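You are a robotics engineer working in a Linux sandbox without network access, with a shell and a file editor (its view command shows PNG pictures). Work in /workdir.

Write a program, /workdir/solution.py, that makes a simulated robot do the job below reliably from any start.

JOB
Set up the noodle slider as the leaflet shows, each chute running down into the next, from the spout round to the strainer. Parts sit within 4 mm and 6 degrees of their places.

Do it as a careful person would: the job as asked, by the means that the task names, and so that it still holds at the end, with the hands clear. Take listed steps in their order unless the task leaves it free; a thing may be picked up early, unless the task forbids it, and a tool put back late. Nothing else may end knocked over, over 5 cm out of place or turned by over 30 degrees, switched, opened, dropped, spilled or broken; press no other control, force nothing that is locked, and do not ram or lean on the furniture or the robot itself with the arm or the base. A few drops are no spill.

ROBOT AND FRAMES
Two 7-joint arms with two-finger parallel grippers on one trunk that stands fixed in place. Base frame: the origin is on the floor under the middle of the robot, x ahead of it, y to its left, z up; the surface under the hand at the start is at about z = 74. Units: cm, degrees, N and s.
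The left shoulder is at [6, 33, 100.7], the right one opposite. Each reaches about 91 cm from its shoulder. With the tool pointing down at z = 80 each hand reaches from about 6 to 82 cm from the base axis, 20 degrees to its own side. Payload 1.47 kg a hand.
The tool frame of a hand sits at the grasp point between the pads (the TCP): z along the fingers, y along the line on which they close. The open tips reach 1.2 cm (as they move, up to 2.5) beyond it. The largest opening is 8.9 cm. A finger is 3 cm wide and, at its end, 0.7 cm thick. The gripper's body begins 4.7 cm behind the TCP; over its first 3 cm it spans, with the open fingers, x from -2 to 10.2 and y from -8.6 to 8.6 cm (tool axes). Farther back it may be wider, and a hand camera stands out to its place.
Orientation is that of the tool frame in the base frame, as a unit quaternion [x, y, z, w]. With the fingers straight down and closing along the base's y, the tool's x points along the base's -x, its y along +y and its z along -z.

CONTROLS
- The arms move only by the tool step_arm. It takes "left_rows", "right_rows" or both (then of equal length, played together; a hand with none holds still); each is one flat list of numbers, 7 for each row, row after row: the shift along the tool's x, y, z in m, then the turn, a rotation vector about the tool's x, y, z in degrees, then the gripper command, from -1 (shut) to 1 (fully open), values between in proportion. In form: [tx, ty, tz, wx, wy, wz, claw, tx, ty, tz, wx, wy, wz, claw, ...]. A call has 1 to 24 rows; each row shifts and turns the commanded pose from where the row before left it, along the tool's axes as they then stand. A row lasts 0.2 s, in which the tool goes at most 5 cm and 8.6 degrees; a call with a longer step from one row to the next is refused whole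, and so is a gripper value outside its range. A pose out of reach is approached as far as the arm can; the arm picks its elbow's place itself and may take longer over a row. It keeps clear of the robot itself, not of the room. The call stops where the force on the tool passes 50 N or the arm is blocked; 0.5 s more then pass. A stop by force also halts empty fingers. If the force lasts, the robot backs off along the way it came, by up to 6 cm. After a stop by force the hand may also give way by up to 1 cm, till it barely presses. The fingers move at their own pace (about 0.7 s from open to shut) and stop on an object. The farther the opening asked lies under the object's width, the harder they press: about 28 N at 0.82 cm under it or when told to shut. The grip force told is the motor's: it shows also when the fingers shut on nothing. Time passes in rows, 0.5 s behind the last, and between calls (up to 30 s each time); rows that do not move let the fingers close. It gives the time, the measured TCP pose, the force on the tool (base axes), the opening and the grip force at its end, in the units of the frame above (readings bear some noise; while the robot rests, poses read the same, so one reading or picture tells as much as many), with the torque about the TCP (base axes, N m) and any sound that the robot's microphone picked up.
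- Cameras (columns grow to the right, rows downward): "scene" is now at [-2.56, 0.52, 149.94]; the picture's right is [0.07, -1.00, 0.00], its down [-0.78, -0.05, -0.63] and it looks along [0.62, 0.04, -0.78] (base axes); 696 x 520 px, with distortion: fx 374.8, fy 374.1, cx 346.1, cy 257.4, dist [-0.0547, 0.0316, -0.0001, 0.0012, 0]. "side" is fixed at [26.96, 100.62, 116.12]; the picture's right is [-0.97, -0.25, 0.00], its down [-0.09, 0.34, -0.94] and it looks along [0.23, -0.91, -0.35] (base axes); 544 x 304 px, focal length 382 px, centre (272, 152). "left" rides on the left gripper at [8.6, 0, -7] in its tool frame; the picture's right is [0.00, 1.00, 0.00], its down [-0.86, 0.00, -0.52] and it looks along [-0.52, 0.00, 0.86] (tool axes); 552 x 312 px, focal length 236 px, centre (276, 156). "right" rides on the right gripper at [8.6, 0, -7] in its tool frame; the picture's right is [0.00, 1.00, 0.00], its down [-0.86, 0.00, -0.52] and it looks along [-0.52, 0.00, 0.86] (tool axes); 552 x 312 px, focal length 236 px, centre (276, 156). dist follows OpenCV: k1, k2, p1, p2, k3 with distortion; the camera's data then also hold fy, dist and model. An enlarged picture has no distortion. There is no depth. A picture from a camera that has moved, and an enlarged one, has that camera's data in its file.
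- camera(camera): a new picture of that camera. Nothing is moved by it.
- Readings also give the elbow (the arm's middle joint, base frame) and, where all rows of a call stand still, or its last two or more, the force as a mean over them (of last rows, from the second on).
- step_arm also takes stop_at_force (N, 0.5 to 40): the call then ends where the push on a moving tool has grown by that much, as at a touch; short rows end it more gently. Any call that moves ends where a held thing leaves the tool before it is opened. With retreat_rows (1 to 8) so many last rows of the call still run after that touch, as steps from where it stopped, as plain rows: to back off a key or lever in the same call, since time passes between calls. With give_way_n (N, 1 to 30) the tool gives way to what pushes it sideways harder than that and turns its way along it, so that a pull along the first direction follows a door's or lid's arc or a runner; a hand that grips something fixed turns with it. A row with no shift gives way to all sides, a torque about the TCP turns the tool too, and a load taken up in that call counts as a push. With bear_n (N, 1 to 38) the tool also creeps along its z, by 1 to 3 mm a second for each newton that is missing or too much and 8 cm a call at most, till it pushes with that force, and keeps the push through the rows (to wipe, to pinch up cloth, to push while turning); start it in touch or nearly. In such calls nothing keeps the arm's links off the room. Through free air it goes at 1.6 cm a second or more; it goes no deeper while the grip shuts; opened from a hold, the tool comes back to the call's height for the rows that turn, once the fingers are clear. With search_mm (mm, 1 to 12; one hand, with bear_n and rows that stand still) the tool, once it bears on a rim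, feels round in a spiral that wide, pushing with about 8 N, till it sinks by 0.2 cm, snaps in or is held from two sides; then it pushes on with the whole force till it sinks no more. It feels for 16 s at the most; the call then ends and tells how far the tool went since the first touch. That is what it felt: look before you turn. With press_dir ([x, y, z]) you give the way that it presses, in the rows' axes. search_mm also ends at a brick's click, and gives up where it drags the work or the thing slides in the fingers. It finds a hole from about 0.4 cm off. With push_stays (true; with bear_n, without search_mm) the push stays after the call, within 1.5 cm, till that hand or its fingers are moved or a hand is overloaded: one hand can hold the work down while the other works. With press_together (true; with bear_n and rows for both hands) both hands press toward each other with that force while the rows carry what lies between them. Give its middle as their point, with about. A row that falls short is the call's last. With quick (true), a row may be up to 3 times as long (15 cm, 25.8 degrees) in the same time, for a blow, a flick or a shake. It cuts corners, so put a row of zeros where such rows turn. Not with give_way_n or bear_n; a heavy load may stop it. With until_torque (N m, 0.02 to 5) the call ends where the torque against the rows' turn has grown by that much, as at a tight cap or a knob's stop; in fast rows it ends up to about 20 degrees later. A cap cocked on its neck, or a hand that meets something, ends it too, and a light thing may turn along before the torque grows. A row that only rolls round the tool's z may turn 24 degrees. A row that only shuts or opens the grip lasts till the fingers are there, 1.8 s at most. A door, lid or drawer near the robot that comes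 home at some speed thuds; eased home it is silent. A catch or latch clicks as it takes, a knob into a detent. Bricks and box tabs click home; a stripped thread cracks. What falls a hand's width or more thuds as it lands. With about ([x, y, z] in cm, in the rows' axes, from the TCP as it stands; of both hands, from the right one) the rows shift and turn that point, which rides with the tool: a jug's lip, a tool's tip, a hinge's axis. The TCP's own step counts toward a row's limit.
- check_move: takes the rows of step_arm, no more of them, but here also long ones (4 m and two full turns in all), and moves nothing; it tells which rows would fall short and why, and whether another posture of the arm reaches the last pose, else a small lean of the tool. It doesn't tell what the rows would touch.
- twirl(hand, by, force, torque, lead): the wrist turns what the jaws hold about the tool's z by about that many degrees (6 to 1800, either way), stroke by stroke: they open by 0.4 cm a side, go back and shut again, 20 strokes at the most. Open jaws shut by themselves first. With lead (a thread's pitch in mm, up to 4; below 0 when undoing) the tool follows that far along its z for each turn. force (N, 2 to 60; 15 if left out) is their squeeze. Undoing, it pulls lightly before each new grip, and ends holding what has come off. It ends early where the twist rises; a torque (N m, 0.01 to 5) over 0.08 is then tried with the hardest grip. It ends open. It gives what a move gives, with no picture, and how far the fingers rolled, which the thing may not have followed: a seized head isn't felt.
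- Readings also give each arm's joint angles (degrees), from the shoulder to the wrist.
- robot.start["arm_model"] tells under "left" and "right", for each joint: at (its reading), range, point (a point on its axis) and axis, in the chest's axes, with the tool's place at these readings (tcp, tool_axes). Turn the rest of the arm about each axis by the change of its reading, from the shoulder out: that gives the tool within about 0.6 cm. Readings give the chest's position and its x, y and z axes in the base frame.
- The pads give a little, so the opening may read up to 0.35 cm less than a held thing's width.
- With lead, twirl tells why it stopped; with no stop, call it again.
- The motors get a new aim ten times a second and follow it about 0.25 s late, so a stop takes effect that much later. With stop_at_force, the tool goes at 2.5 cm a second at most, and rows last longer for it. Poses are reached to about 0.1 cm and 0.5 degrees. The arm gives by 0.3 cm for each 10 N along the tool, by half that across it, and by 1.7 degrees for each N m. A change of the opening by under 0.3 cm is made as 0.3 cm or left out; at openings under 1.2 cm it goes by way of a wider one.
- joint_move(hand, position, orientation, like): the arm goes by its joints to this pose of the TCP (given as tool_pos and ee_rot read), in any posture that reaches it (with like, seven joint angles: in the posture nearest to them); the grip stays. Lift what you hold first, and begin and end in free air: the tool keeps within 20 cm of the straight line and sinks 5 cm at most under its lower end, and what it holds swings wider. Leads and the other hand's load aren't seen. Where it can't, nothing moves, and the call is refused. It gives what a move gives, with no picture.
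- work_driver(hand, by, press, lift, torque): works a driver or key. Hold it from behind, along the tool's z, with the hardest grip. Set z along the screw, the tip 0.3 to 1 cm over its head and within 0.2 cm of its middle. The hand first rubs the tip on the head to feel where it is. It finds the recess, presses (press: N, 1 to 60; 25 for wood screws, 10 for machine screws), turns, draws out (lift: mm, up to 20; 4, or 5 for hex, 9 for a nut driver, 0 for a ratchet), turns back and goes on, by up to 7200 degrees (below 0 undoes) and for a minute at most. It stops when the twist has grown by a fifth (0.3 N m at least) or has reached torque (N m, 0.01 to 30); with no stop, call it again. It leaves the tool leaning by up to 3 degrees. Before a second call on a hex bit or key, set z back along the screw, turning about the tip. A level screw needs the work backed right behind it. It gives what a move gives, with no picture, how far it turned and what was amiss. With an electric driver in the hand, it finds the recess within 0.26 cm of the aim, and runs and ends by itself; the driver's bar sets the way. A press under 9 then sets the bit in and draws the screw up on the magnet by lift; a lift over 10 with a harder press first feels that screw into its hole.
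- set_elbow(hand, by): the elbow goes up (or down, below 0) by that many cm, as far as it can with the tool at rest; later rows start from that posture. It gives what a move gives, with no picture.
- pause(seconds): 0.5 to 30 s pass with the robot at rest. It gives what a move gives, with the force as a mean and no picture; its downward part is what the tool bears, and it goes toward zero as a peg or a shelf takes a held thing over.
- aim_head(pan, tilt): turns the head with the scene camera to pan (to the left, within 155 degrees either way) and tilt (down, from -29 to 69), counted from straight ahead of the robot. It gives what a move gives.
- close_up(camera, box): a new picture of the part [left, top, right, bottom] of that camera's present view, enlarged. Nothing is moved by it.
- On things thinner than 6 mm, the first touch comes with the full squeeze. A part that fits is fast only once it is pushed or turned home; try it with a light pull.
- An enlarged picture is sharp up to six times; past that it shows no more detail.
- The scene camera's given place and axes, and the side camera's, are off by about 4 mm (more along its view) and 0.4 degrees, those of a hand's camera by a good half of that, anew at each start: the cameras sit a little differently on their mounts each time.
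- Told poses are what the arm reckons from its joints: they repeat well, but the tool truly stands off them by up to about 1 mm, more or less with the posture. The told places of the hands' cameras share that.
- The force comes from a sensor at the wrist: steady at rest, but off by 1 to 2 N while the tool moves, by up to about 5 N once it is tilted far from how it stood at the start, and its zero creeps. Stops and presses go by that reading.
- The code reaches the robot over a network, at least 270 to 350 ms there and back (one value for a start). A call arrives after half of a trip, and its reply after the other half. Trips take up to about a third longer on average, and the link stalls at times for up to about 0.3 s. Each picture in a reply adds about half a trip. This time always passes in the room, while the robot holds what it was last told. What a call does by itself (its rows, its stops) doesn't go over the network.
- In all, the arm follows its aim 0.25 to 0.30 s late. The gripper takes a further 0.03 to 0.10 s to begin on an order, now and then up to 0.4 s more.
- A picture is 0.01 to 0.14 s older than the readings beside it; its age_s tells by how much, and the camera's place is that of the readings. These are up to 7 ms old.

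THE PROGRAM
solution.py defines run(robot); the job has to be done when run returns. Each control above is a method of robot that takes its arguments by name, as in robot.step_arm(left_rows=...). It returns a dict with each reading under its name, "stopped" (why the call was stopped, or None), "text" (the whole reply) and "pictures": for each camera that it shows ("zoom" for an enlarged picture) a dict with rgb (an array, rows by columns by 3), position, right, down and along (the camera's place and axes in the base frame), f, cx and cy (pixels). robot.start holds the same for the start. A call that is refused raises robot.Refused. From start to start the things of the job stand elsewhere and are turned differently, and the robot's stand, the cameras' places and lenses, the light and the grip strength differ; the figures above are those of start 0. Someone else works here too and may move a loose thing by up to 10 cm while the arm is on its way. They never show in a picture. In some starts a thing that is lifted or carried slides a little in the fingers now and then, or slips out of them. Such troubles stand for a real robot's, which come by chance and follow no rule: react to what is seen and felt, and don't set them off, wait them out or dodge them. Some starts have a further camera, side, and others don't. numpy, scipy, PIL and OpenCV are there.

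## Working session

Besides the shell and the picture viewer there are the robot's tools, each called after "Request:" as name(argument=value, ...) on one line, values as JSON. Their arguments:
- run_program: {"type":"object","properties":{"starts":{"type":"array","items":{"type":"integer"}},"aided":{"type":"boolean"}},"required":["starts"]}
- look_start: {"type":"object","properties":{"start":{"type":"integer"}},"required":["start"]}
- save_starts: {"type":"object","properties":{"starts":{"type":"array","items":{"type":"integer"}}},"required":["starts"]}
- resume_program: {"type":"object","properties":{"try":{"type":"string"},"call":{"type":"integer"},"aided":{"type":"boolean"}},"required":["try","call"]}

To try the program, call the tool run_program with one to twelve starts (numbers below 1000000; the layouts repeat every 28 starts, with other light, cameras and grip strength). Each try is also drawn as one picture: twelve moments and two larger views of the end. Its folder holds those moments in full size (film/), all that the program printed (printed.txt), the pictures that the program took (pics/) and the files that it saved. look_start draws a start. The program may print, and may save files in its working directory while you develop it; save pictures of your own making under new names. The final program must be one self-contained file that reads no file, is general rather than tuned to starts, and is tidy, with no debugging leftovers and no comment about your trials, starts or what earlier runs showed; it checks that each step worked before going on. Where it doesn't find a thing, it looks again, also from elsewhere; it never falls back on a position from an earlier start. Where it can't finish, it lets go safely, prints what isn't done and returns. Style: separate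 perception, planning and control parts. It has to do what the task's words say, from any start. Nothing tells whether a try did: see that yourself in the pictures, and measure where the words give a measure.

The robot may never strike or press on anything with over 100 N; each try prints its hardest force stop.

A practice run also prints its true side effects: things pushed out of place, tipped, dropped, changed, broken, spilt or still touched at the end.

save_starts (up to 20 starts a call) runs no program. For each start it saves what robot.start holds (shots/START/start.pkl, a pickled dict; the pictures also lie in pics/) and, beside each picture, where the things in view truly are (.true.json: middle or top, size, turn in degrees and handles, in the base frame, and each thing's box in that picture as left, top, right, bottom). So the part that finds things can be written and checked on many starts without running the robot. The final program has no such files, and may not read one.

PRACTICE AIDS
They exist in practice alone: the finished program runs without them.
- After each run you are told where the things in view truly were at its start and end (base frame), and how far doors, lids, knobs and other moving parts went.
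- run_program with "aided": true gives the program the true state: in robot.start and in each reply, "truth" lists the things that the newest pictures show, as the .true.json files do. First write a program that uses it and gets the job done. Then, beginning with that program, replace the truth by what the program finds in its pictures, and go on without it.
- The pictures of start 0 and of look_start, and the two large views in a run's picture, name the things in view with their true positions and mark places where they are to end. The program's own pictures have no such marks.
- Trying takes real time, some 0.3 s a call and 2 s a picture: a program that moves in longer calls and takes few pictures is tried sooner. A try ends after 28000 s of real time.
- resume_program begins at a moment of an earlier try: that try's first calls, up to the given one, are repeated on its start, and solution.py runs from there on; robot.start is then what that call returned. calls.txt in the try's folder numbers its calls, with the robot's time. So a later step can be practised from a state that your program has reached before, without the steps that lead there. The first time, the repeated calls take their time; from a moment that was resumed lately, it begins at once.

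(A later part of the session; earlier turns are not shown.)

```bash
cd /workdir && ls src && wc -l src/*.py && cat src/00* src/10* src/20*
```

```text
00_head.py
10_geometry.py
20_models.py
25_parts.py
30_perception.py
35_eyes.py
38_scene.py
40_planning.py
50_control.py
60_job.py
   18 src/00_head.py
  176 src/10_geometry.py
  133 src/20_models.py
  158 src/25_parts.py
  345 src/30_perception.py
  140 src/35_eyes.py
  175 src/38_scene.py
  294 src/40_planning.py
  157 src/50_control.py
  296 src/60_job.py
 1892 total
"""Sets up the noodle slider as its leaflet shows.

Sections: geometry, part models, perception, planning, control, the job.
Lengths are in cm, angles in degrees, poses are 4 x 4 matrices in the base frame.
"""
import itertools
from collections import Counter
from contextlib import suppress
from dataclasses import dataclass, field, replace
from functools import cache, cached_property

import cv2
import numpy as np
from scipy.linalg import eigvalsh
from scipy.ndimage import gaussian_filter1d
from scipy.optimize import least_squares
from scipy.spatial.transform import Rotation


# ------------------------------------------------------------------ geometry

X, Y, Z = np.eye(3)


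def unit(v):
    v = np.asarray(v, float)
    return v / np.maximum(np.linalg.norm(v, axis=-1, keepdims=True), 1e-12)


def make_pose(position=(0, 0, 0), rotation=None):
    pose = np.eye(4)
    pose[:3, 3] = position
    if rotation is not None:
        pose[:3, :3] = rotation
    return pose


def shift(x=0.0, y=0.0, z=0.0):
    return make_pose((x, y, z))


def turn(axis, degrees=1.0):
    """The pose that turns by the rotation vector axis * degrees."""
    return make_pose(rotation=cv2.Rodrigues(np.radians(degrees) * np.asarray(axis, float))[0])


def invert(pose):
    return make_pose(-pose[:3, :3].T @ pose[:3, 3], pose[:3, :3].T)


def apply(pose, points):
    return np.asarray(points, float) @ pose[:3, :3].T + pose[:3, 3]


def rotation_vector(pose):
    return np.degrees(Rotation.from_matrix(pose[:3, :3]).as_rotvec())


def angle_between(a, b):
    cosine = (np.sum(a[:3, :3] * b[:3, :3]) - 1) / 2
    return np.degrees(np.arccos(np.clip(cosine, -1, 1)))


def distance_between(a, b):
    return np.linalg.norm(a[:3, 3] - b[:3, 3])


def heading(vector):
    return np.degrees(np.arctan2(vector[1], vector[0]))


def tilt_of(pose):
    return np.degrees(np.arccos(np.clip(pose[2, 2], -1, 1)))


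def wrap(degrees, period=360.0):
    return (degrees + period / 2) % period - period / 2


def nudged(pose, change, pivot=(0, 0, 0)):
    """The pose shifted by change[:3] and turned by change[3:] about its own point pivot."""
    centre = apply(pose, pivot)
    return shift(*(centre + change[:3])) @ turn(change[3:]) @ shift(*-centre) @ pose


class Shape:
    """A triangle mesh with a colour on each face, made of closed pieces."""

    def __init__(self, pieces):
        corners, faces, colours, self.hulls = [], [], [], []
        for piece_corners, piece_faces, piece_colours in pieces:
            faces.append(piece_faces + sum(map(len, corners)))
            corners.append(piece_corners)
            colours += piece_colours
            self.hulls.append(piece_corners)
        self.corners, self.faces = np.vstack(corners), np.vstack(faces)
        self.colours = np.array(colours)
        a, b, c = self.corners[self.faces].transpose(1, 0, 2)
        self.normals = unit(np.cross(b - a, c - a))
        self.offsets = np.sum(self.normals * a, axis=1)
        self.low, self.high = self.corners.min(0), self.corners.max(0)
        self.centre = (self.low + self.high) / 2
        self.radius = np.linalg.norm(self.corners - self.centre, axis=1).max()
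        self._find_edges()

    def _find_edges(self):
        owner = {(f[i], f[(i + 1) % 3]): k for k, f in enumerate(self.faces.tolist()) for i in range(3)}
        table = np.array([(a, b, k, owner[b, a]) for (a, b), k in owner.items() if a < b])
        bend = np.sum(self.normals[table[:, 2]] * self.normals[table[:, 3]], axis=1)
        painted = self.colours[table[:, 2]] != self.colours[table[:, 3]]
        keep = (bend < 0.9995) | painted
        self.edges, self.edge_faces = table[keep, :2], table[keep, 2:]
        self.creases = ((bend < 0.75) | painted)[keep]

    @cached_property
    def cloud(self):
        """Points all over the surface, closer together on small shapes."""
        spacing = np.clip(self.radius / 22, 0.45, 1.5)
        points = []
        for triangle in self.corners[self.faces]:
            count = int(np.ptp(triangle, axis=0).max() / spacing * 1.5) + 1
            a, b = np.nonzero(np.add.outer(np.arange(count + 1), np.arange(count + 1)) <= count)
            points.append(np.column_stack([a, b, count - a - b]) / count @ triangle)
        points = np.vstack(points)
        points = points[np.argsort(-points[:, 2], kind="stable")]
        return points[np.unique(np.round(points / spacing), axis=0, return_index=True)[1]]

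    @cached_property
    def samples(self):
        """A few points spread evenly over the surface, and the faces that they lie on."""
        triangles, random = self.corners[self.faces], np.random.default_rng(0)
        areas = np.cumsum(np.linalg.norm(np.cross(*(triangles[:, 1:] - triangles[:, :1]).transpose(1, 0, 2)), axis=1))
        faces = np.searchsorted(areas, (np.arange(160) + 0.5) / 160 * areas[-1])
        return np.einsum("nk,nki->ni", random.dirichlet(np.ones(3), len(faces)), triangles[faces]), faces

    def bottom(self, pose):
        return apply(pose, self.corners)[:, 2].min()

    def turned(self, pose, rotation):
        """The pose with the shape turned about its own middle."""
        return pose @ shift(*self.centre) @ rotation @ shift(*-self.centre)

    @cached_property
    def boxes(self):
        return np.array([(hull.min(0), hull.max(0)) for hull in self.hulls])


def loft(rings, colours, closed=False):
    """A piece through a row of convex outlines; colours go by band and by side of the outline."""
    rings = np.asarray(rings, float)
    count, sides = rings.shape[:2]
    bands = count if closed else count - 1
    paint = np.broadcast_to(colours, (bands, sides))
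    faces, face_colours = [], []
    for k, i in itertools.product(range(bands), range(sides)):
        here, there, j = k * sides, (k + 1) % count * sides, (i + 1) % sides
        faces += [(here + i, here + j, there + j), (here + i, there + j, there + i)]
        face_colours += [paint[k, i]] * 2
    if not closed:
        last = (count - 1) * sides
        for i in range(1, sides - 1):
            faces += [(0, i + 1, i), (last, last + i, last + i + 1)]
            face_colours += [paint[0, 0], paint[-1, 0]]
    corners, faces = rings.reshape(-1, 3), np.array(faces)
    if np.linalg.det(corners[faces]).sum() < 0:
        faces = faces[:, ::-1]
    return corners, faces, face_colours


def circle(radius, z, sides=24):
    angles = np.arange(sides) * 2 * np.pi / sides
    return np.column_stack([radius * np.cos(angles), radius * np.sin(angles), np.full(sides, z)])


def rectangle(half_x, half_y, z):
    return np.array([[half_x, half_y, z], [-half_x, half_y, z], [-half_x, -half_y, z], [half_x, -half_y, z]])


def lathe(profile, colours, closed=False):
    return loft([circle(r, z) for r, z in profile], np.reshape(colours, (-1, 1)), closed)


def squared(profile, colours, closed=False):
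    return loft([rectangle(h, h, z) for h, z in profile], np.reshape(colours, (-1, 1)), closed)


def block(low, high, colour):
    (x0, y0, z0), (x1, y1, z1) = low, high
    return loft([[(x1, y1, z), (x0, y1, z), (x0, y0, z), (x1, y0, z)] for z in (z0, z1)], colour)


def moved(piece, pose):
    return apply(pose, piece[0]), piece[1], piece[2]


# --------------------------------------------------------------- part models

WOOD, BEECH, BLUE, GREEN, PALE, RED, YELLOW, GREY, WHITE, DARK, TEAL = range(11)

PEG_LENGTH = 1.3
PEG_HALF = 0.59
HOLE_HALF = 0.625
PLATE_TOP = 2.0
RIM_HEIGHT = 0.75
PILLAR_LENGTHS = (5.6, 10.1, 14.6, 19.1)
RISER_LENGTH = 20.6
PUMP_HEIGHT = 4.0
CHUTE_LEVEL = 3.86
CHUTE_SLOPE = np.degrees(np.arctan(1 / 8))

# Places on the base, in its own frame: x along its long side, the tank towards -x and -y.
CUP_SEAT = shift(-10.6, 5.65, PLATE_TOP)
STRAINER_SEAT = shift(-3.1, -6.35, PLATE_TOP)
PUMP_SEAT = shift(-10.6, -6.35, PLATE_TOP)
HOLDER_HOLES = [shift(x, 0, 2) for x in np.linspace(-10.8, 10.8, 5)]
PILLAR_HOLES = [shift(4.0, 0.65) @ turn(Z, 90 * k) @ shift(1.5, -7.0, PLATE_TOP) for k in range(4)]


def hole_mark(pose):
    return moved(squared([(HOLE_HALF, 0), (HOLE_HALF, 0.003)], DARK), pose)


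def socket(half, height, colour):
    return squared([(HOLE_HALF, 1.4), (HOLE_HALF, 0), (half, 0), (half, height)], colour)


def base_shape():
    floor, top = PLATE_TOP, RIM_HEIGHT
    ring = lathe([(2.6, 0), (2.6, top), (2.3, top), (2.3, 0)], WHITE, closed=True)
    frame = squared([(2.55, 0), (2.55, top), (2.25, top), (2.25, 0)], WHITE, closed=True)
    tank = loft([rectangle(7.8, 3.9, floor), rectangle(7.8, 3.9, 5.2), rectangle(7.5, 3.6, 5.2),
                 rectangle(7.5, 3.6, floor)], BLUE, closed=True)
    return Shape([block((-15, -10.65, 0), (15, 10.65, floor), BLUE), moved(tank, shift(-6.9, -6.35)),
                  moved(ring, CUP_SEAT), moved(ring, STRAINER_SEAT), moved(frame, PUMP_SEAT),
                  *map(hole_mark, PILLAR_HOLES)])


def rod_shape(length, radius, colour, nodes=0):
    """A round rod with a square peg on each end and, as a bamboo pillar, pale nodes."""
    profile, colours = [(radius, PEG_LENGTH)], []
    for k in range(nodes):
        z = PEG_LENGTH + (k + 0.5) * (length - 2 * PEG_LENGTH) / nodes
        profile += [(radius, z - 0.14), (radius + 0.05, z), (radius, z + 0.14)]
        colours += [colour, PALE, PALE]
    body = lathe(profile + [(radius, length - PEG_LENGTH)], colours + [colour])
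    peg = [(PEG_HALF - 0.14, 0), (PEG_HALF, 0.24), (PEG_HALF, PEG_LENGTH)]
    return Shape([body, squared(peg, colour), squared([(h, length - z) for h, z in peg], colour)])


def chute_shape():
    """Its socket stands on the origin; the trough runs down towards +x and is closed at -x."""
    end, inner, outer = 7.7, 1.8, 2.1

    def section(corners):
        return [[(x, r * np.cos(a), CHUTE_LEVEL - x / 8 - 0.975 * r * np.sin(a)) for x, r in corners]
                for a in np.linspace(0, np.pi, 15)]

    trough = loft(section([(-end, inner), (end, inner), (end, outer), (-end, outer)]), [PALE, GREEN, GREEN, GREEN])
    wall = loft(np.swapaxes(section([(-end, inner), (0.3 - end, inner)]), 0, 1), GREEN)
    return Shape([trough, wall, socket(1.19, 1.85, GREEN)])


def spout_shape():
    """Its socket stands on the origin and its nozzle at +x."""
    span, level = 7.6, 3.25
    quarter = np.linspace(0, 90, 5)
    rising = [shift(z=2.2)] + [shift(0.75, 0, level - 0.75) @ turn(Y, a) @ shift(-0.75) for a in quarter]
    falling = [shift(span - 1.1, 0, level - 1.1) @ turn(Y, 90 + a) @ shift(-1.1) for a in quarter]
    path = rising + falling + [shift(span, 0, 1.2) @ turn(Y, 180)]
    tube = loft([apply(pose, circle(0.71, 0, 16)) for pose in path], WHITE)
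    nozzle = moved(lathe([(0.91, 0), (0.91, 1.2)], WHITE), shift(span))
    shape = Shape([tube, nozzle, socket(1.11, 2.2, WHITE)])
    shape.hulls[:1] = [tube[0][:6 * 16], tube[0][5 * 16:7 * 16], tube[0][6 * 16:]]
    return shape


def bowl_shape(height, colour):
    """A cup or strainer: straight up to its waist, flaring from there to the rim, which is eased inside."""
    foot, waist, rim, wall = 2.24, 0.8, 2.8, 0.31
    eased = [(rim - wall + r, height - z) for r, z in ((0.02, 0), (0.005, 0.008), (-0.005, 0.024))]
    return Shape([lathe([(foot, 0), (foot, waist), (rim, height), *eased, (foot - wall, waist), (foot - wall, 0.33)], colour)])


def pump_shape():
    return Shape([squared([(2.2, 0), (2.2, PUMP_HEIGHT), (HOLE_HALF, PUMP_HEIGHT), (HOLE_HALF, 2.6)], GREY)])


def holder_shape():
    return Shape([block((-13, -3.6, 0), (13, 3.6, 2), BEECH), *map(hole_mark, HOLDER_HOLES)])


def leaflet_shape():
    """A card that leans back on its stand; its lower edge lies along x, the stand at +y."""
    return Shape([loft([[(x, 0, 0), (x, 19.3, 0), (x, 14.9, 26.4)] for x in (-21, 21)], WHITE)])


def carton_shape():
    return Shape([block((-17, -11.5, 0), (17, 11.5, 9.5), TEAL)])


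def finger_reach(opening):
    """How far the finger tips lie beyond the TCP; they swing on a parallel linkage."""
    return np.sqrt(5.5 ** 2 - (opening / 2 - 0.9) ** 2) - 3.0


def finger_boxes(opening):
    """The fingers and their links as (low, high) corners in the tool frame."""
    tip, inner = finger_reach(opening), opening / 2
    one = np.array([[(-1.55, inner, tip - 4.0), (1.55, inner + 0.7, tip)],
                    [(-0.8, inner + 0.7, tip - 4.0), (0.8, inner + 1.4, tip - 0.85)],
                    [(-1.3, inner + 0.3, tip - 6.6), (1.3, inner + 2.6, tip - 4.0)],
                    [(-0.7, inner + 2.0, -8.5), (0.7, 5.0 + 0.42 * opening, tip - 5.2)]])
    return np.concatenate([one, np.sort(one * (1, -1, 1), axis=1)])


HAND_BOXES = np.array([[(-2.4, -5.4, -8.0), (2.6, 5.4, -4.5)], [(-3.6, -5.3, -15.0), (3.6, 5.3, -8.0)],
                       [(-5.7, -1.9, -12.2), (-3.0, 1.9, -7.8)], [(-3.8, -5.2, -18.0), (3.8, 5.2, -15.0)],
                       [(7.2, -1.5, -10.0), (11.0, 1.5, -6.0)], [(3.6, -0.7, -13.0), (8.0, 0.7, -8.6)]])


@cache
def finger_shape(opening):
    return Shape([block(low, high, DARK) for low, high in finger_boxes(opening)])


HAND_SHAPE = Shape([block(low, high, DARK) for low, high in (*HAND_BOXES, [(-5, -5, -30), (5, 5, -18)])])
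```

```bash
cd /workdir && cat src/25*
```

```text
DOWN = make_pose(rotation=np.diag([-1.0, 1.0, -1.0]))
LEANS = (0, 12, -12, 24, -24, 36, -36, 48, -48)


@dataclass
class Grasp:
    pose: np.ndarray      # the tool in the part's frame
    width: float          # of the part between the pads
    cost: float


def grasps_at(point, width, depth, headings, leans=LEANS):
    """Grasps from above whose finger tips pass the point by depth, leaning about the closing line.
    A lean towards the camera's side costs extra, since the part is then seen edge-on."""
    back = shift(z=depth - finger_reach(width))
    return [Grasp(shift(*point) @ turn(Z, yaw) @ turn(Y, lean) @ DOWN @ back, width, abs(lean) / 24 + (lean < -15) + (lean < -30))
            for yaw in headings for lean in leans]


def pinches_in(frames, width, depth, cost=0.0):
    """Grasps that come down a frame's z and close along its y; the fingers' foremost corner passes its origin by depth."""
    poses = [(turn(Z, yaw) @ turn(Y, lean) @ DOWN @ shift(z=depth - finger_reach(width) - 1.55 * abs(np.sin(np.radians(lean)))), lean)
             for yaw in (0, 180) for lean in (0, 15, -15, 30, -30)]
    return [Grasp(frame @ pose, width, cost + abs(lean) / 20) for frame in frames for pose, lean in poses]


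def frames_round(z, step):
    """Frames on the axis of a part that face out to all sides, with their x along the axis."""
    return [shift(z=z) @ turn(Z, yaw) @ turn(Y, 90) for yaw in np.arange(0, 360, step)]


@dataclass(eq=False)
class Kind:
    shape: Shape
    turns: int = 1                                    # how often it repeats in a turn about its z
    headings: range = (0,)                            # the turns in which it is searched for
    lookalikes: tuple = (0,)                          # turns about its middle that look much the same
    grasps: list = field(default_factory=list)        # with which it can be mounted
    pinches: list = field(default_factory=list)       # with which it can be picked up however it lies
    marks: list = field(default_factory=list)         # (point, radius): where its pose shows best
    entry: float = PEG_LENGTH                         # how high it is held up where it misses its seat
    play: float = 0.17                                # how far off it may come down and still go in
    twists: tuple = (0,)                              # the turns in which it is tried on its seat
    credible: float = 0.5                             # the least credit at which it counts as found

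    def symmetries(self):
        return [turn(Z, 360 * k / self.turns) for k in range(self.turns)]

    def nearest(self, pose, other):
        """Of the poses that are the same as this one by symmetry, the nearest to the other."""
        return min((pose @ symmetry for symmetry in self.symmetries()), key=lambda same: angle_between(same, other))

    def alike(self, pose):
        return [self.shape.turned(pose, turn(Z, angle)) for angle in self.lookalikes]


def rod_kind(length, radius, colour, nodes=0):
    hold = min(1.3, (length - 2 * PEG_LENGTH) / 3)
    grasps = grasps_at((0, 0, length - PEG_LENGTH - hold), 2 * radius, hold, np.arange(0, 360, 22.5))
    pinches = [pinch for z in np.linspace(min(length / 7, 2), length - 4, int(length / 2.2))
               for pinch in pinches_in(frames_round(z, 7.5), 2 * radius, radius - 0.42, abs(z / length - 0.35) * 4)]
    marks = [((0, 0, length - 1.5), 2.6), ((0, 0, 1.5), 2.6)] if length > 7 else [((0, 0, length / 2), 3.6)]
    return Kind(rod_shape(length, radius, colour, nodes), 4, (0,), (0, 30, 60), grasps, pinches, marks, twists=(0, 4, -4))


def bowl_kind(height, colour, hold, girth):
    """girth is its width a little over the waist."""
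    grasps = grasps_at((0, 0, height), 5.5, hold, range(0, 360, 15))
    from_below = [shift(z=1.3) @ turn(Z, yaw) @ turn(Y, 180) for yaw in range(0, 180, 15)]
    pinches = pinches_in(from_below + frames_round(1.3, 15), girth, 0.9)
    return Kind(bowl_shape(height, colour), 24, (0,), (0,), grasps, pinches, [((0, 0, height / 2), 4.6)], 0.42, 0.1)


def pump_kind():
    ends = [shift(z=2) @ turn(Z, yaw) @ turn(Y, side) for yaw in (0, 90) for side in (0, 180)]
    pinches = pinches_in(ends + frames_round(2, 90), 4.4, -0.2) + pinches_in([f @ turn(Z, 90) for f in frames_round(2, 90)], 4.0, -0.2)
    return Kind(pump_shape(), 4, range(0, 90, 15), (0,), grasps_at((0, 0, PUMP_HEIGHT - 0.8), 4.4, 0.6, range(0, 360, 90)),
                pinches, [((0, 0, 2.5), 4.4)], RIM_HEIGHT, 0.08)


def chute_kind():
    """It is picked up across the trough from above or below, by one wall, or by its socket."""
    rims = [shift(z=CHUTE_LEVEL) @ turn(Y, CHUTE_SLOPE) @ shift(x) for x in (-5, -2.5, 2.5, 5)]
    walls = [rim @ turn(X, -11 * side) @ shift(y=1.95 * side) for rim in rims for side in (1, -1)]
    pinches = (pinches_in(rims, 4.2, 1.5) + pinches_in([rim @ turn(Y, 180) for rim in rims], 4.14, -0.4, 1.0) +
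               pinches_in(walls, 0.33, 0.4, 1.5) + pinches_in(frames_round(-0.3, 90)[1::2], 2.38, 0.1) +
               pinches_in([turn(Z, yaw) @ turn(Y, 180) for yaw in (0, 90)], 2.38, 1.15))
    return Kind(chute_shape(), 1, range(0, 360, 15), (0, 180), grasps_at((0, 0, CHUTE_LEVEL), 4.2, 1.6, (0, 180)),
                pinches, [((-4.2, 0, 3.8), 4.6), ((4.2, 0, 2.8), 4.6)])


def spout_kind():
    """It is picked up by its tube."""
    grasps = grasps_at((0, 0, 1.7), 2.22, 0.9, (0, 180)) + grasps_at((0, 0, 2.2), 2.22, 0.5, (0, 180), (24, -24, 36, -36))
    pinches = pinches_in([shift(4.3, 0, 3.25) @ turn(X, roll) for roll in range(-100, 101, 10)], 1.42, 0.45)
    return Kind(spout_shape(), 1, range(0, 360, 15), (0, 180), grasps, pinches, [((0.6, 0, 2), 3.2), ((6.6, 0, 2), 3.2)])


BASE = Kind(base_shape(), 1, range(0, 360, 10), (0, 180))
HOLDER = Kind(holder_shape(), 2, range(0, 180, 10), credible=0.3)
LEAFLET = Kind(leaflet_shape(), 1, range(-140, -39, 5))
CARTON = Kind(carton_shape(), 2, range(0, 180, 10), credible=0.4)
PILLARS = [rod_kind(length, 1.1, GREEN, k + 1) for k, length in enumerate(PILLAR_LENGTHS)]
RISER = rod_kind(RISER_LENGTH, 0.95, WHITE)
RODS = [*PILLARS, RISER]
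CUP, STRAINER = bowl_kind(5.42, RED, 1.6, 4.9), bowl_kind(3.02, YELLOW, 0.75, 5.3)
PUMP, CHUTE, SPOUT = pump_kind(), chute_kind(), spout_kind()


@dataclass(eq=False)
class Thing:
    name: str
    kind: Kind
    pose: np.ndarray = None       # as last seen
    step: "Step" = None           # the step by which it is mounted
    lost: bool = True
    astray: bool = False          # it is lost and may well have fallen over
    held: bool = False

    @property
    def body(self):
        return self.kind.shape, self.pose

    @property
    def centre(self):
        return apply(self.pose, self.kind.shape.centre)


@dataclass(eq=False)
class Step:
    name: str
    kind: Kind
    seat: np.ndarray              # the part's place on its carrier
    carrier: "Step" = None        # None stands for the base
    sags: tuple = (np.eye(4),)    # how its own weight may tip it in the play of the pegs; best the first way

    @property
    def place(self):
        """The part's place on the base."""
        return self.seat if self.carrier is None else self.carrier.place @ self.seat


def leaflet_steps():
    """Cup, strainer and pump, the pillars, the chutes from the lowest up, the riser, the spout."""
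    sunk = shift(z=-PEG_LENGTH)
    pump = Step("pump", PUMP, PUMP_SEAT)
    pillars = [Step(f"{size} pillar", kind, hole @ sunk)
               for size, kind, hole in zip(("shortest", "short", "tall", "tallest"), PILLARS, PILLAR_HOLES)]
    chutes = [Step(f"chute on the {pillar.name}", CHUTE, shift(z=length) @ sunk @ turn(Z, 180), pillar)
              for pillar, length in zip(pillars, PILLAR_LENGTHS)]
    riser = Step("riser pipe", RISER, shift(z=PUMP_HEIGHT) @ sunk, pump)
    spout = Step("spout", SPOUT, shift(z=RISER_LENGTH) @ sunk, riser,
                 tuple(shift(0.7, y, 0.08) @ turn(Y, 5) @ turn(X, -3 * y) for y in (0, 0.6, -0.6)))
    return [Step("dipping cup", CUP, CUP_SEAT), Step("strainer", STRAINER, STRAINER_SEAT), pump,
            pillars[0], *pillars[:0:-1], *chutes, riser, spout]
```

```bash
cd /workdir && cat src/30*
```

```text
# ---------------------------------------------------------------- perception

# A tone is log(red / green), log(blue / green) and log brightness; these count from the table's.
TABLE_TONE = np.array([0.26, -0.36, 4.35])
PALETTE = [(WOOD, 0.0, 0.0, 0.0), (WOOD, -0.12, 0.16, 0.25), (BEECH, -0.08, -0.02, 0.48),
           (BLUE, -0.49, 0.43, 0.5), (GREEN, -0.55, -0.40, -0.25), (PALE, -0.26, -0.04, 0.45),
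           (RED, 0.70, 0.12, -0.95), (YELLOW, -0.02, -0.60, -0.1), (GREY, -0.26, 0.32, -0.1),
           (WHITE, -0.23, 0.26, 0.6), (DARK, -0.18, 0.24, -1.15), (TEAL, -1.25, 0.30, -0.25)]
PLATE_CAST = np.array([-0.47, 0.415])
NOTHING = -1


def tone_of(rgb):
    logs = np.log(np.maximum(rgb, 0) + 8)
    return np.stack([logs[..., 0] - logs[..., 1], logs[..., 2] - logs[..., 1], logs.mean(-1)], -1)


def table_tone(rgb, expected):
    """The table's tone in a picture, or the expected one where little of the table shows."""
    tones = tone_of(rgb[::4, ::4].astype(np.float32)).reshape(-1, 3)
    found = np.array(expected, float)
    for width in (0.16, 0.1):
        alike = np.linalg.norm(tones[:, :2] - found[:2], axis=1) < width
        if alike.mean() < 0.08:
            return np.array(expected, float)
        found = np.median(tones[alike], axis=0)
    return found


def camera_pose(picture):
    axes = np.column_stack([picture["right"], picture["down"], picture["along"]])
    left, _, right = np.linalg.svd(axes)
    return make_pose(picture["position"], left @ right)


class View:
    """A picture without distortion, the pose of its camera and the table's tone in it."""

    def __init__(self, picture, pose, tone):
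        self.rgb = np.asarray(picture["rgb"], np.float32)
        self.focal, self.middle = picture["f"], np.array([picture["cx"], picture["cy"]]) - 0.5
        self.size = np.array(self.rgb.shape[1::-1])
        self.pose, self.tone = pose, tone
        self.screens = []         # (shape, pose) of the fingers and what they held at the time

    def hiders(self, shape, others):
        """What may hide the shape, in the camera's frame."""
        to_camera = invert(self.pose)
        return [(s, to_camera @ p) for s, p in (*others, *(screen for screen in self.screens if screen[0] is not shape))]

    def pixels(self, local):
        return self.middle + self.focal * local[..., :2] / np.maximum(local[..., 2:], 0.5)

    def project(self, points):
        return self.pixels(apply(invert(self.pose), points))

    def rays(self, pixels):
        flat = (np.asarray(pixels, float) - self.middle) / self.focal
        return np.concatenate([flat, np.ones_like(flat[..., :1])], -1)

    def on_level(self, pixels, z):
        """Where the rays through these pixels meet the level plane at z."""
        ways = self.rays(pixels) @ self.pose[:3, :3].T
        return self.pose[:3, 3] + ways * (z - self.pose[2, 3]) / np.minimum(ways[..., 2:], -1e-3)

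    def shows(self, pixels, border=3):
        return np.all((pixels >= border) & (pixels <= self.size - 1 - border), axis=-1)

    def likeness(self, rgb, spread=0.08, shade=0.5):
        """How like each colour of the palette these pixel values are, from 0 to 1."""
        tones = tone_of(rgb)
        width = spread ** 2 + (2.2 * np.exp(-tones[..., 2])) ** 2
        tones = tones - self.tone.astype(np.float32)
        result = np.zeros((TEAL + 1,) + width.shape, np.float32)
        for colour, red, blue, light in PALETTE:
            off = ((tones[..., 0] - red) ** 2 + (tones[..., 1] - blue) ** 2)
            off = off / (width + 0.06 * (red ** 2 + blue ** 2) * (colour in (GREEN, RED, YELLOW, TEAL)))
            result[colour] = np.maximum(result[colour], np.exp(-0.5 * (off + ((tones[..., 2] - light) / shade) ** 2)))
        return result

    def chance(self, colours, scale):
        """For each pixel of the scaled picture, the chance that it has one of these colours."""
        small = cv2.resize(self.rgb, None, fx=scale, fy=scale, interpolation=cv2.INTER_AREA)
        likeness = self.likeness(small)
        return likeness[list(colours)].sum(0) / (likeness.sum(0) + 1e-3)

    def print_chance(self, scale):
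        """The same for printed paper, which is white with fine dark lines all over."""
        grey, white = self.rgb.mean(2), cv2.blur(self.chance([WHITE], 1.0), (5, 5))
        lines = cv2.morphologyEx(grey, cv2.MORPH_BLACKHAT, np.ones((5, 5))) > 0.15 * (grey + 20)
        chance = np.minimum(cv2.blur(lines.astype(np.float32), (9, 9)) / 0.15, 1) * np.minimum(white / 0.4, 1)
        return cv2.resize(chance, None, fx=scale, fy=scale, interpolation=cv2.INTER_AREA)


def cast_rays(rays, bodies):
    """Depth and colour of what each ray meets first; bodies are (shape, pose in the camera's frame)."""
    nearness, colours = np.zeros(len(rays)), np.full(len(rays), NOTHING)
    ways = unit(rays)
    for shape, pose in bodies:
        centre = apply(pose, shape.centre)
        near = np.nonzero(centre @ centre - np.maximum(ways @ centre, 0) ** 2 < shape.radius ** 2)[0]
        if not len(near):
            continue
        facing = np.nonzero(shape.normals @ invert(pose)[:3, 3] > shape.offsets + 1e-4)[0]
        triangles = apply(pose, shape.corners)[shape.faces[facing]].transpose(0, 2, 1)
        solid = np.abs(np.linalg.det(triangles)) > 1e-9
        if not solid.any():
            continue
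        inverses = np.linalg.inv(triangles[solid]).astype(np.float32)
        a, b, c = (rays[near].astype(np.float32) @ inverses[:, k].T for k in range(3))
        hits = (a + b + c) * (np.minimum(np.minimum(a, b), c) >= -1e-6)
        first = hits.argmax(1)
        found = hits[np.arange(len(near)), first]
        closer = found > nearness[near]
        nearness[near[closer]] = found[closer]
        colours[near[closer]] = shape.colours[facing[solid][first[closer]]]
    return 1 / np.maximum(nearness, 1e-6), colours


def visible_edges(view, shape, pose, others, most=450):
    """Points on the shape's edges in view, their normals in the picture and the colours on both sides."""
    local = invert(view.pose) @ pose
    front = (shape.normals @ invert(local)[:3, 3] > shape.offsets)[shape.edge_faces]
    edges = shape.edges[(front[:, 0] != front[:, 1]) | (shape.creases & front.any(1))]
    ends = apply(local, shape.corners)[edges]
    ahead = ends[..., 2].min(1) > 1
    edges, ends = edges[ahead], ends[ahead]
    spans = np.diff(view.pixels(ends), axis=1)[:, 0]
    lengths = np.linalg.norm(spans, axis=1)
    marks = np.concatenate([[0], np.cumsum(lengths)])
    at = np.arange(1.5, marks[-1], 3.0)
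    k = np.searchsorted(marks, at) - 1
    share = (at - marks[k]) / lengths[k]
    share = (share * ends[k, 0, 2] / (share * ends[k, 0, 2] + (1 - share) * ends[k, 1, 2]))[:, None]
    points = shape.corners[edges[k, 0]] * (1 - share) + shape.corners[edges[k, 1]] * share
    keep = np.nonzero(view.shows(view.pixels(apply(local, points))))[0]
    keep = keep[::1 + len(keep) // (2 * most)]
    points, normals = points[keep], unit(spans[k[keep]])[:, ::-1] * (-1, 1)
    seen = apply(local, points)
    pixels = view.pixels(seen)
    rays = view.rays(np.concatenate([pixels, pixels - 1.7 * normals, pixels + 1.7 * normals]))
    depths, colours = cast_rays(rays, [(shape, local), *view.hiders(shape, others)])
    free = depths[:len(seen)] > seen[:, 2] - 0.06
    return points[free], normals[free], colours.reshape(3, -1)[1:, free]


def edge_candidates(view, pixels, normals, sides, reach, count=4):
    """Offsets along each normal at which the picture has an edge, and how well each suits the colours."""
    half = int(reach) + 4
    steps = np.arange(-half, half + 0.25, 0.5)
    profile = 0
    for aside in (-1.2, 0, 1.2):
        grid = pixels[:, None] + steps[:, None] * normals[:, None] + aside * normals[:, None, ::-1] * (1, -1)
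        grid = grid.astype(np.float32)
        profile += cv2.remap(view.rgb, grid[..., 0], grid[..., 1], cv2.INTER_CUBIC, None, cv2.BORDER_REPLICATE) / 3
    slope = 2 * np.linalg.norm(gaussian_filter1d(profile, 1.4, axis=1, order=1), axis=2)
    peaks = (slope >= np.roll(slope, 1, 1)) & (slope > np.roll(slope, -1, 1)) & (np.abs(steps) <= reach)
    contrast = (slope / (profile.mean(2) + 30)) ** 2
    likeness = view.likeness(gaussian_filter1d(profile, 1.0, axis=1), spread=0.13, shade=0.9)
    rows = np.arange(len(pixels))
    weights = peaks * contrast / (contrast + 0.035 ** 2)
    for own, other, lag in ((sides[0], sides[1], 4), (sides[1], sides[0], -4)):
        suits = np.where((own == NOTHING)[:, None], 1 - 0.75 * likeness[other, rows], 0.15 + 0.85 * likeness[own, rows])
        weights = weights * np.roll(suits, lag, 1)
    best = np.clip(np.argsort(-weights, axis=1)[:, :count], 1, len(steps) - 2)
    before, top, after = (slope[rows[:, None], best + d] for d in (-1, 0, 1))
    fraction = np.clip(0.5 * (before - after) / np.minimum(before - 2 * top + after, -1e-6), -0.5, 0.5)
    return steps[best] + 0.5 * fraction, weights[rows[:, None], best]


@dataclass
class Fit:
    pose: np.ndarray
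    quality: float = 0.0      # the share of the outline that lies on edges of the picture
    support: float = 0.0      # the same for all edges, weighted by how well their colours suit
    firmness: float = 0.0     # the same share in the direction of shift that is confirmed least
    covariance: np.ndarray = None


def align_edges(slopes, offsets, weights, start, widths, tries):
    """The change of the unknowns (each with a unit prior) that brings most points onto candidates."""
    size = len(start)
    spread = np.random.default_rng(0).normal(size=(tries, size)) * np.linspace(0, 1.2, tries)[:, None]
    changes, products = spread, np.einsum("mi,mj->mij", slopes, slopes).reshape(len(slopes), -1)
    trust = min(0.25, 60 / len(slopes))
    for number, width in enumerate(widths):
        misses = offsets - (changes @ slopes.T)[..., None]
        pull = weights * np.exp(-0.5 * np.minimum((misses / width) ** 2, 40))
        total = pull.sum(2) + 0.06
        if number and number % 3 == 0 and len(changes) > 4:
            scores = trust * np.log(total).sum(1) - 0.5 * np.sum((start + changes) ** 2, axis=1)
            keep = np.argsort(-scores)[:max(4, len(changes) // 2)]
            changes, pull, total = changes[keep], pull[keep], total[keep]
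        pull *= (trust / width ** 2 / total)[..., None]
        information = (pull.sum(2) @ products).reshape(-1, size, size) + np.eye(size)
        changes = np.linalg.solve(information, ((pull * offsets).sum(2) @ slopes - start)[..., None])[..., 0]
    best = np.argmax(trust * np.log(total).sum(1) - 0.5 * np.sum((start + changes) ** 2, axis=1))
    return changes[best], information[best]


def fit_pose(views, shape, guess, spread, others=(), axes=None):
    """Fits the shape's edges to the views. spread says how far the guess may be off along and
    about the axes of a frame, by default level ones through the shape's centre."""
    axes = shift(*apply(guess, shape.centre)) if axes is None else axes
    spread, held = np.asarray(spread, float), invert(axes) @ guess

    def pose_at(unknowns):
        return axes @ nudged(np.eye(4), unknowns * spread) @ held

    unknowns = np.zeros(6)
    for stage, limit in enumerate((45, 7, 3)):
        pose, found = pose_at(unknowns), []
        for view in views:
            points, normals, sides = visible_edges(view, shape, pose, others)
            if len(points) < 3:
                continue
            pixels = view.project(apply(pose, points))
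            slopes = np.stack([np.sum((view.project(apply(pose_at(unknowns + step), points)) - pixels) * normals, 1)
                               for step in 0.01 * np.eye(6)], 1) * 100
            reach = np.clip(2.2 * np.percentile(np.linalg.norm(slopes, axis=1), 80), 3, limit)
            found.append((slopes, *edge_candidates(view, pixels, normals, sides, reach), sides[0] != sides[1],
                          np.full(len(points), reach)))
        if sum(len(f[0]) for f in found) < 15:
            return Fit(guess)
        slopes, offsets, weights, outline, reach = map(np.concatenate, zip(*found))
        widths = np.geomspace(max(reach.mean() / 4, 0.8), 0.8 if stage == 0 else 0.55, 13 if stage == 0 else 7)
        change, information = align_edges(slopes, offsets, weights, unknowns, widths, 32 if stage == 0 else 1)
        unknowns = unknowns + change
    match = np.max(weights * np.exp(-0.5 * ((offsets - (slopes @ change)[:, None]) / 0.9) ** 2), axis=1)
    if outline.sum() < 10:
        return Fit(guess)
    good, shifts = np.minimum(match[outline] / 0.25, 1), slopes[outline, :3] / spread[:3]
    firmness = eigvalsh(shifts.T * good @ shifts, shifts.T @ shifts + 1e-3 * np.eye(3))[0]
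    return Fit(pose_at(unknowns), good.mean(), match.mean(), firmness, np.linalg.inv(information) * np.outer(spread, spread))


def draw_outline(canvas, view, shape, pose, scale, origin=(0, 0)):
    for hull in shape.hulls:
        pixels = (view.project(apply(pose, hull)) + 0.5) * scale - 0.5 - origin
        corners = np.round(np.clip(pixels, -4000, 4000) * 8).astype(np.int32)
        cv2.fillConvexPoly(canvas, cv2.convexHull(corners), 1, cv2.LINE_8, 3)
    return canvas


def match_outline(view, kind, attitudes, level, region, explained):
    """Places where the shape, standing on the level in one of the attitudes, covers a patch of its
    own colours. Gives (score, pose), best first; region(point) says where it may stand."""
    shape, tile, margin = kind.shape, 24, 100
    distance = np.linalg.norm(view.on_level(view.size / 2, level) - view.pose[:3, 3])
    scale = min(1.0, distance / view.focal / max(0.16, shape.radius / 30))
    chance = view.print_chance(scale) if kind is LEAFLET else view.chance(set(shape.colours) - {DARK}, scale)
    hidden = np.zeros(chance.shape, np.uint8)
    for other, pose in (*explained, *view.screens):
        draw_outline(hidden, view, other, pose, scale)
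    hidden = cv2.dilate(hidden, np.ones((2, 2))) > 0
    evidence = np.pad(chance * ~hidden, margin)
    chance = np.pad(np.where(hidden, np.float32(0.4), chance), margin, constant_values=0.4)
    found = []
    for top, left in itertools.product(range(0, hidden.shape[0], tile), range(0, hidden.shape[1], tile)):
        middle = (np.array([left, top]) + tile / 2 + 0.5) / scale - 0.5
        if evidence[top + margin - 3:top + margin + tile + 3, left + margin - 3:left + margin + tile + 3].sum() < 15:
            continue
        for attitude in attitudes:
            centre = apply(attitude, shape.centre)
            point = view.on_level(middle, level + centre[2])
            depth = apply(invert(view.pose), point)[2]
            half = int(1.25 * shape.radius * view.focal * scale / max(depth, 1)) + 5
            if half > margin - tile or not region(point):
                continue
            origin = np.array([left, top]) + tile // 2 - half
            inside = draw_outline(np.zeros((2 * half + 1,) * 2, np.uint8), view, shape,
                                  shift(*(point - centre)) @ attitude, scale, origin)
            band = cv2.dilate(inside, np.ones((7, 7))) - inside
            template = (inside / max(inside.sum(), 1) - 0.8 * band / max(band.sum(), 1)).astype(np.float32)
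            window = chance[top + margin - half:, left + margin - half:][:tile + 2 * half, :tile + 2 * half]
            _, score, _, (x, y) = cv2.minMaxLoc(cv2.matchTemplate(window, template, cv2.TM_CCORR))
            if score > 0.25:
                point = view.on_level((np.array([left + x, top + y]) + 0.5) / scale - 0.5, level + centre[2])
                found.append((score, shift(*(point - centre)) @ attitude))
    return sorted(found, key=lambda item: -item[0])



class Silhouette:
    """Where a view has colours of a shape that the known bodies don't account for."""

    def __init__(self, view, shape, others):
        self.view, self.shape, self.scale = view, shape, 280 / view.size[0]
        colours = sorted(set(shape.colours))
        maps = np.stack([view.chance([colour], self.scale) for colour in colours])
        rows, columns = np.indices(maps.shape[1:])
        pixels = (np.column_stack([columns.ravel(), rows.ravel()]) + 0.5) / self.scale - 0.5
        depths, expected = cast_rays(view.rays(pixels), view.hiders(shape, others))
        explained = cv2.dilate(np.isin(expected, colours).reshape(rows.shape).astype(np.uint8), np.ones((3, 3))) > 0
        values = np.minimum(2.0 * maps.sum(0) + 0.5 * maps - 1, np.where(explained, 0.05, 2))
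        self.values = np.stack([cv2.GaussianBlur(value.astype(np.float32), (0, 0), 0.8) for value in values])
        self.depths = depths.reshape(rows.shape)
        self.layers = np.searchsorted(colours, shape.colours[shape.samples[1]])

    def pixels(self, count, random):
        """Pixels drawn from the unexplained patches."""
        weights = np.maximum(cv2.blur(self.values.max(0), (3, 3)), 0).astype(float) ** 2 + 1e-9
        rows, columns = np.unravel_index(random.choice(weights.size, count, p=weights.ravel() / weights.sum()), weights.shape)
        return (np.column_stack([columns, rows]) + 0.5) / self.scale - 0.5

    def scores(self, rotations, positions):
        """How much of these patches, less how much else, the shape covers in each of many poses."""
        points, faces = self.shape.samples
        to_camera = invert(self.view.pose).astype(np.float32)
        turned = (to_camera[:3, :3] @ rotations).transpose(0, 2, 1)
        local = points.astype(np.float32) @ turned + apply(to_camera, positions).astype(np.float32)[:, None]
        facing = np.maximum(-np.sum(self.shape.normals[faces].astype(np.float32) @ turned * local, 2), 0)
        columns, rows = ((self.view.pixels(local) + 0.5) * self.scale).astype(int).transpose(2, 0, 1)
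        inside = (rows > 0) & (rows < self.depths.shape[0]) & (columns > 0) & (columns < self.depths.shape[1])
        rows, columns = rows * inside, columns * inside
        shown = inside & (local[..., 2] < self.depths[rows, columns] + 0.4)
        return 4 * np.mean(facing / np.maximum(local[..., 2], 1) * shown * self.values[self.layers, rows, columns], 1)


def match_silhouettes(views, shape, others, table, region):
    """Poses of any attitude in which the shape accounts best for patches of its colours in the views.
    Gives (score, pose), best first; region(points) says where its middle may be."""
    silhouettes, random = [Silhouette(view, shape, others) for view in views], np.random.default_rng(0)
    spokes = shape.samples[0] - shape.centre

    def judge(rotations, centres):
        matrices = rotations.as_matrix().astype(np.float32)
        centres[:, 2] = np.maximum(centres[:, 2], table - (matrices[:, 2] @ spokes.T).min(1))
        origins = centres - matrices @ shape.centre
        scores = np.mean([silhouette.scores(matrices, origins) for silhouette in silhouettes], axis=0)
        return scores - 0.004 * (centres[:, 2] - table) - 9 * ~region(centres)

    count = 6000 // len(views)
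    centres = np.vstack([s.view.on_level(s.pixels(count, random), table + 1 + random.exponential(4, (count, 1))) for s in silhouettes])
    rotations = Rotation.random(len(centres), 0)
    scores = judge(rotations, centres)
    for keep, step in zip(np.geomspace(500, 40, 22).astype(int), np.geomspace(1.0, 0.12, 22)):
        best = np.repeat(np.argsort(-scores)[:keep], 8)
        noise = step * random.normal(size=(len(best), 6)) * np.tile(np.linspace(0, 1.2, 8), keep)[:, None]
        rotations, centres = rotations[best] * Rotation.from_rotvec(0.45 * noise[:, 3:]), centres[best] + noise[:, :3]
        scores = judge(rotations, centres)
        best = 8 * np.arange(keep) + scores.reshape(keep, 8).argmax(1)
        rotations, centres, scores = rotations[best], centres[best], scores[best]
    return [(scores[k], make_pose(centres[k], rotations[k].as_matrix()) @ shift(*-shape.centre)) for k in np.argsort(-scores)]
```

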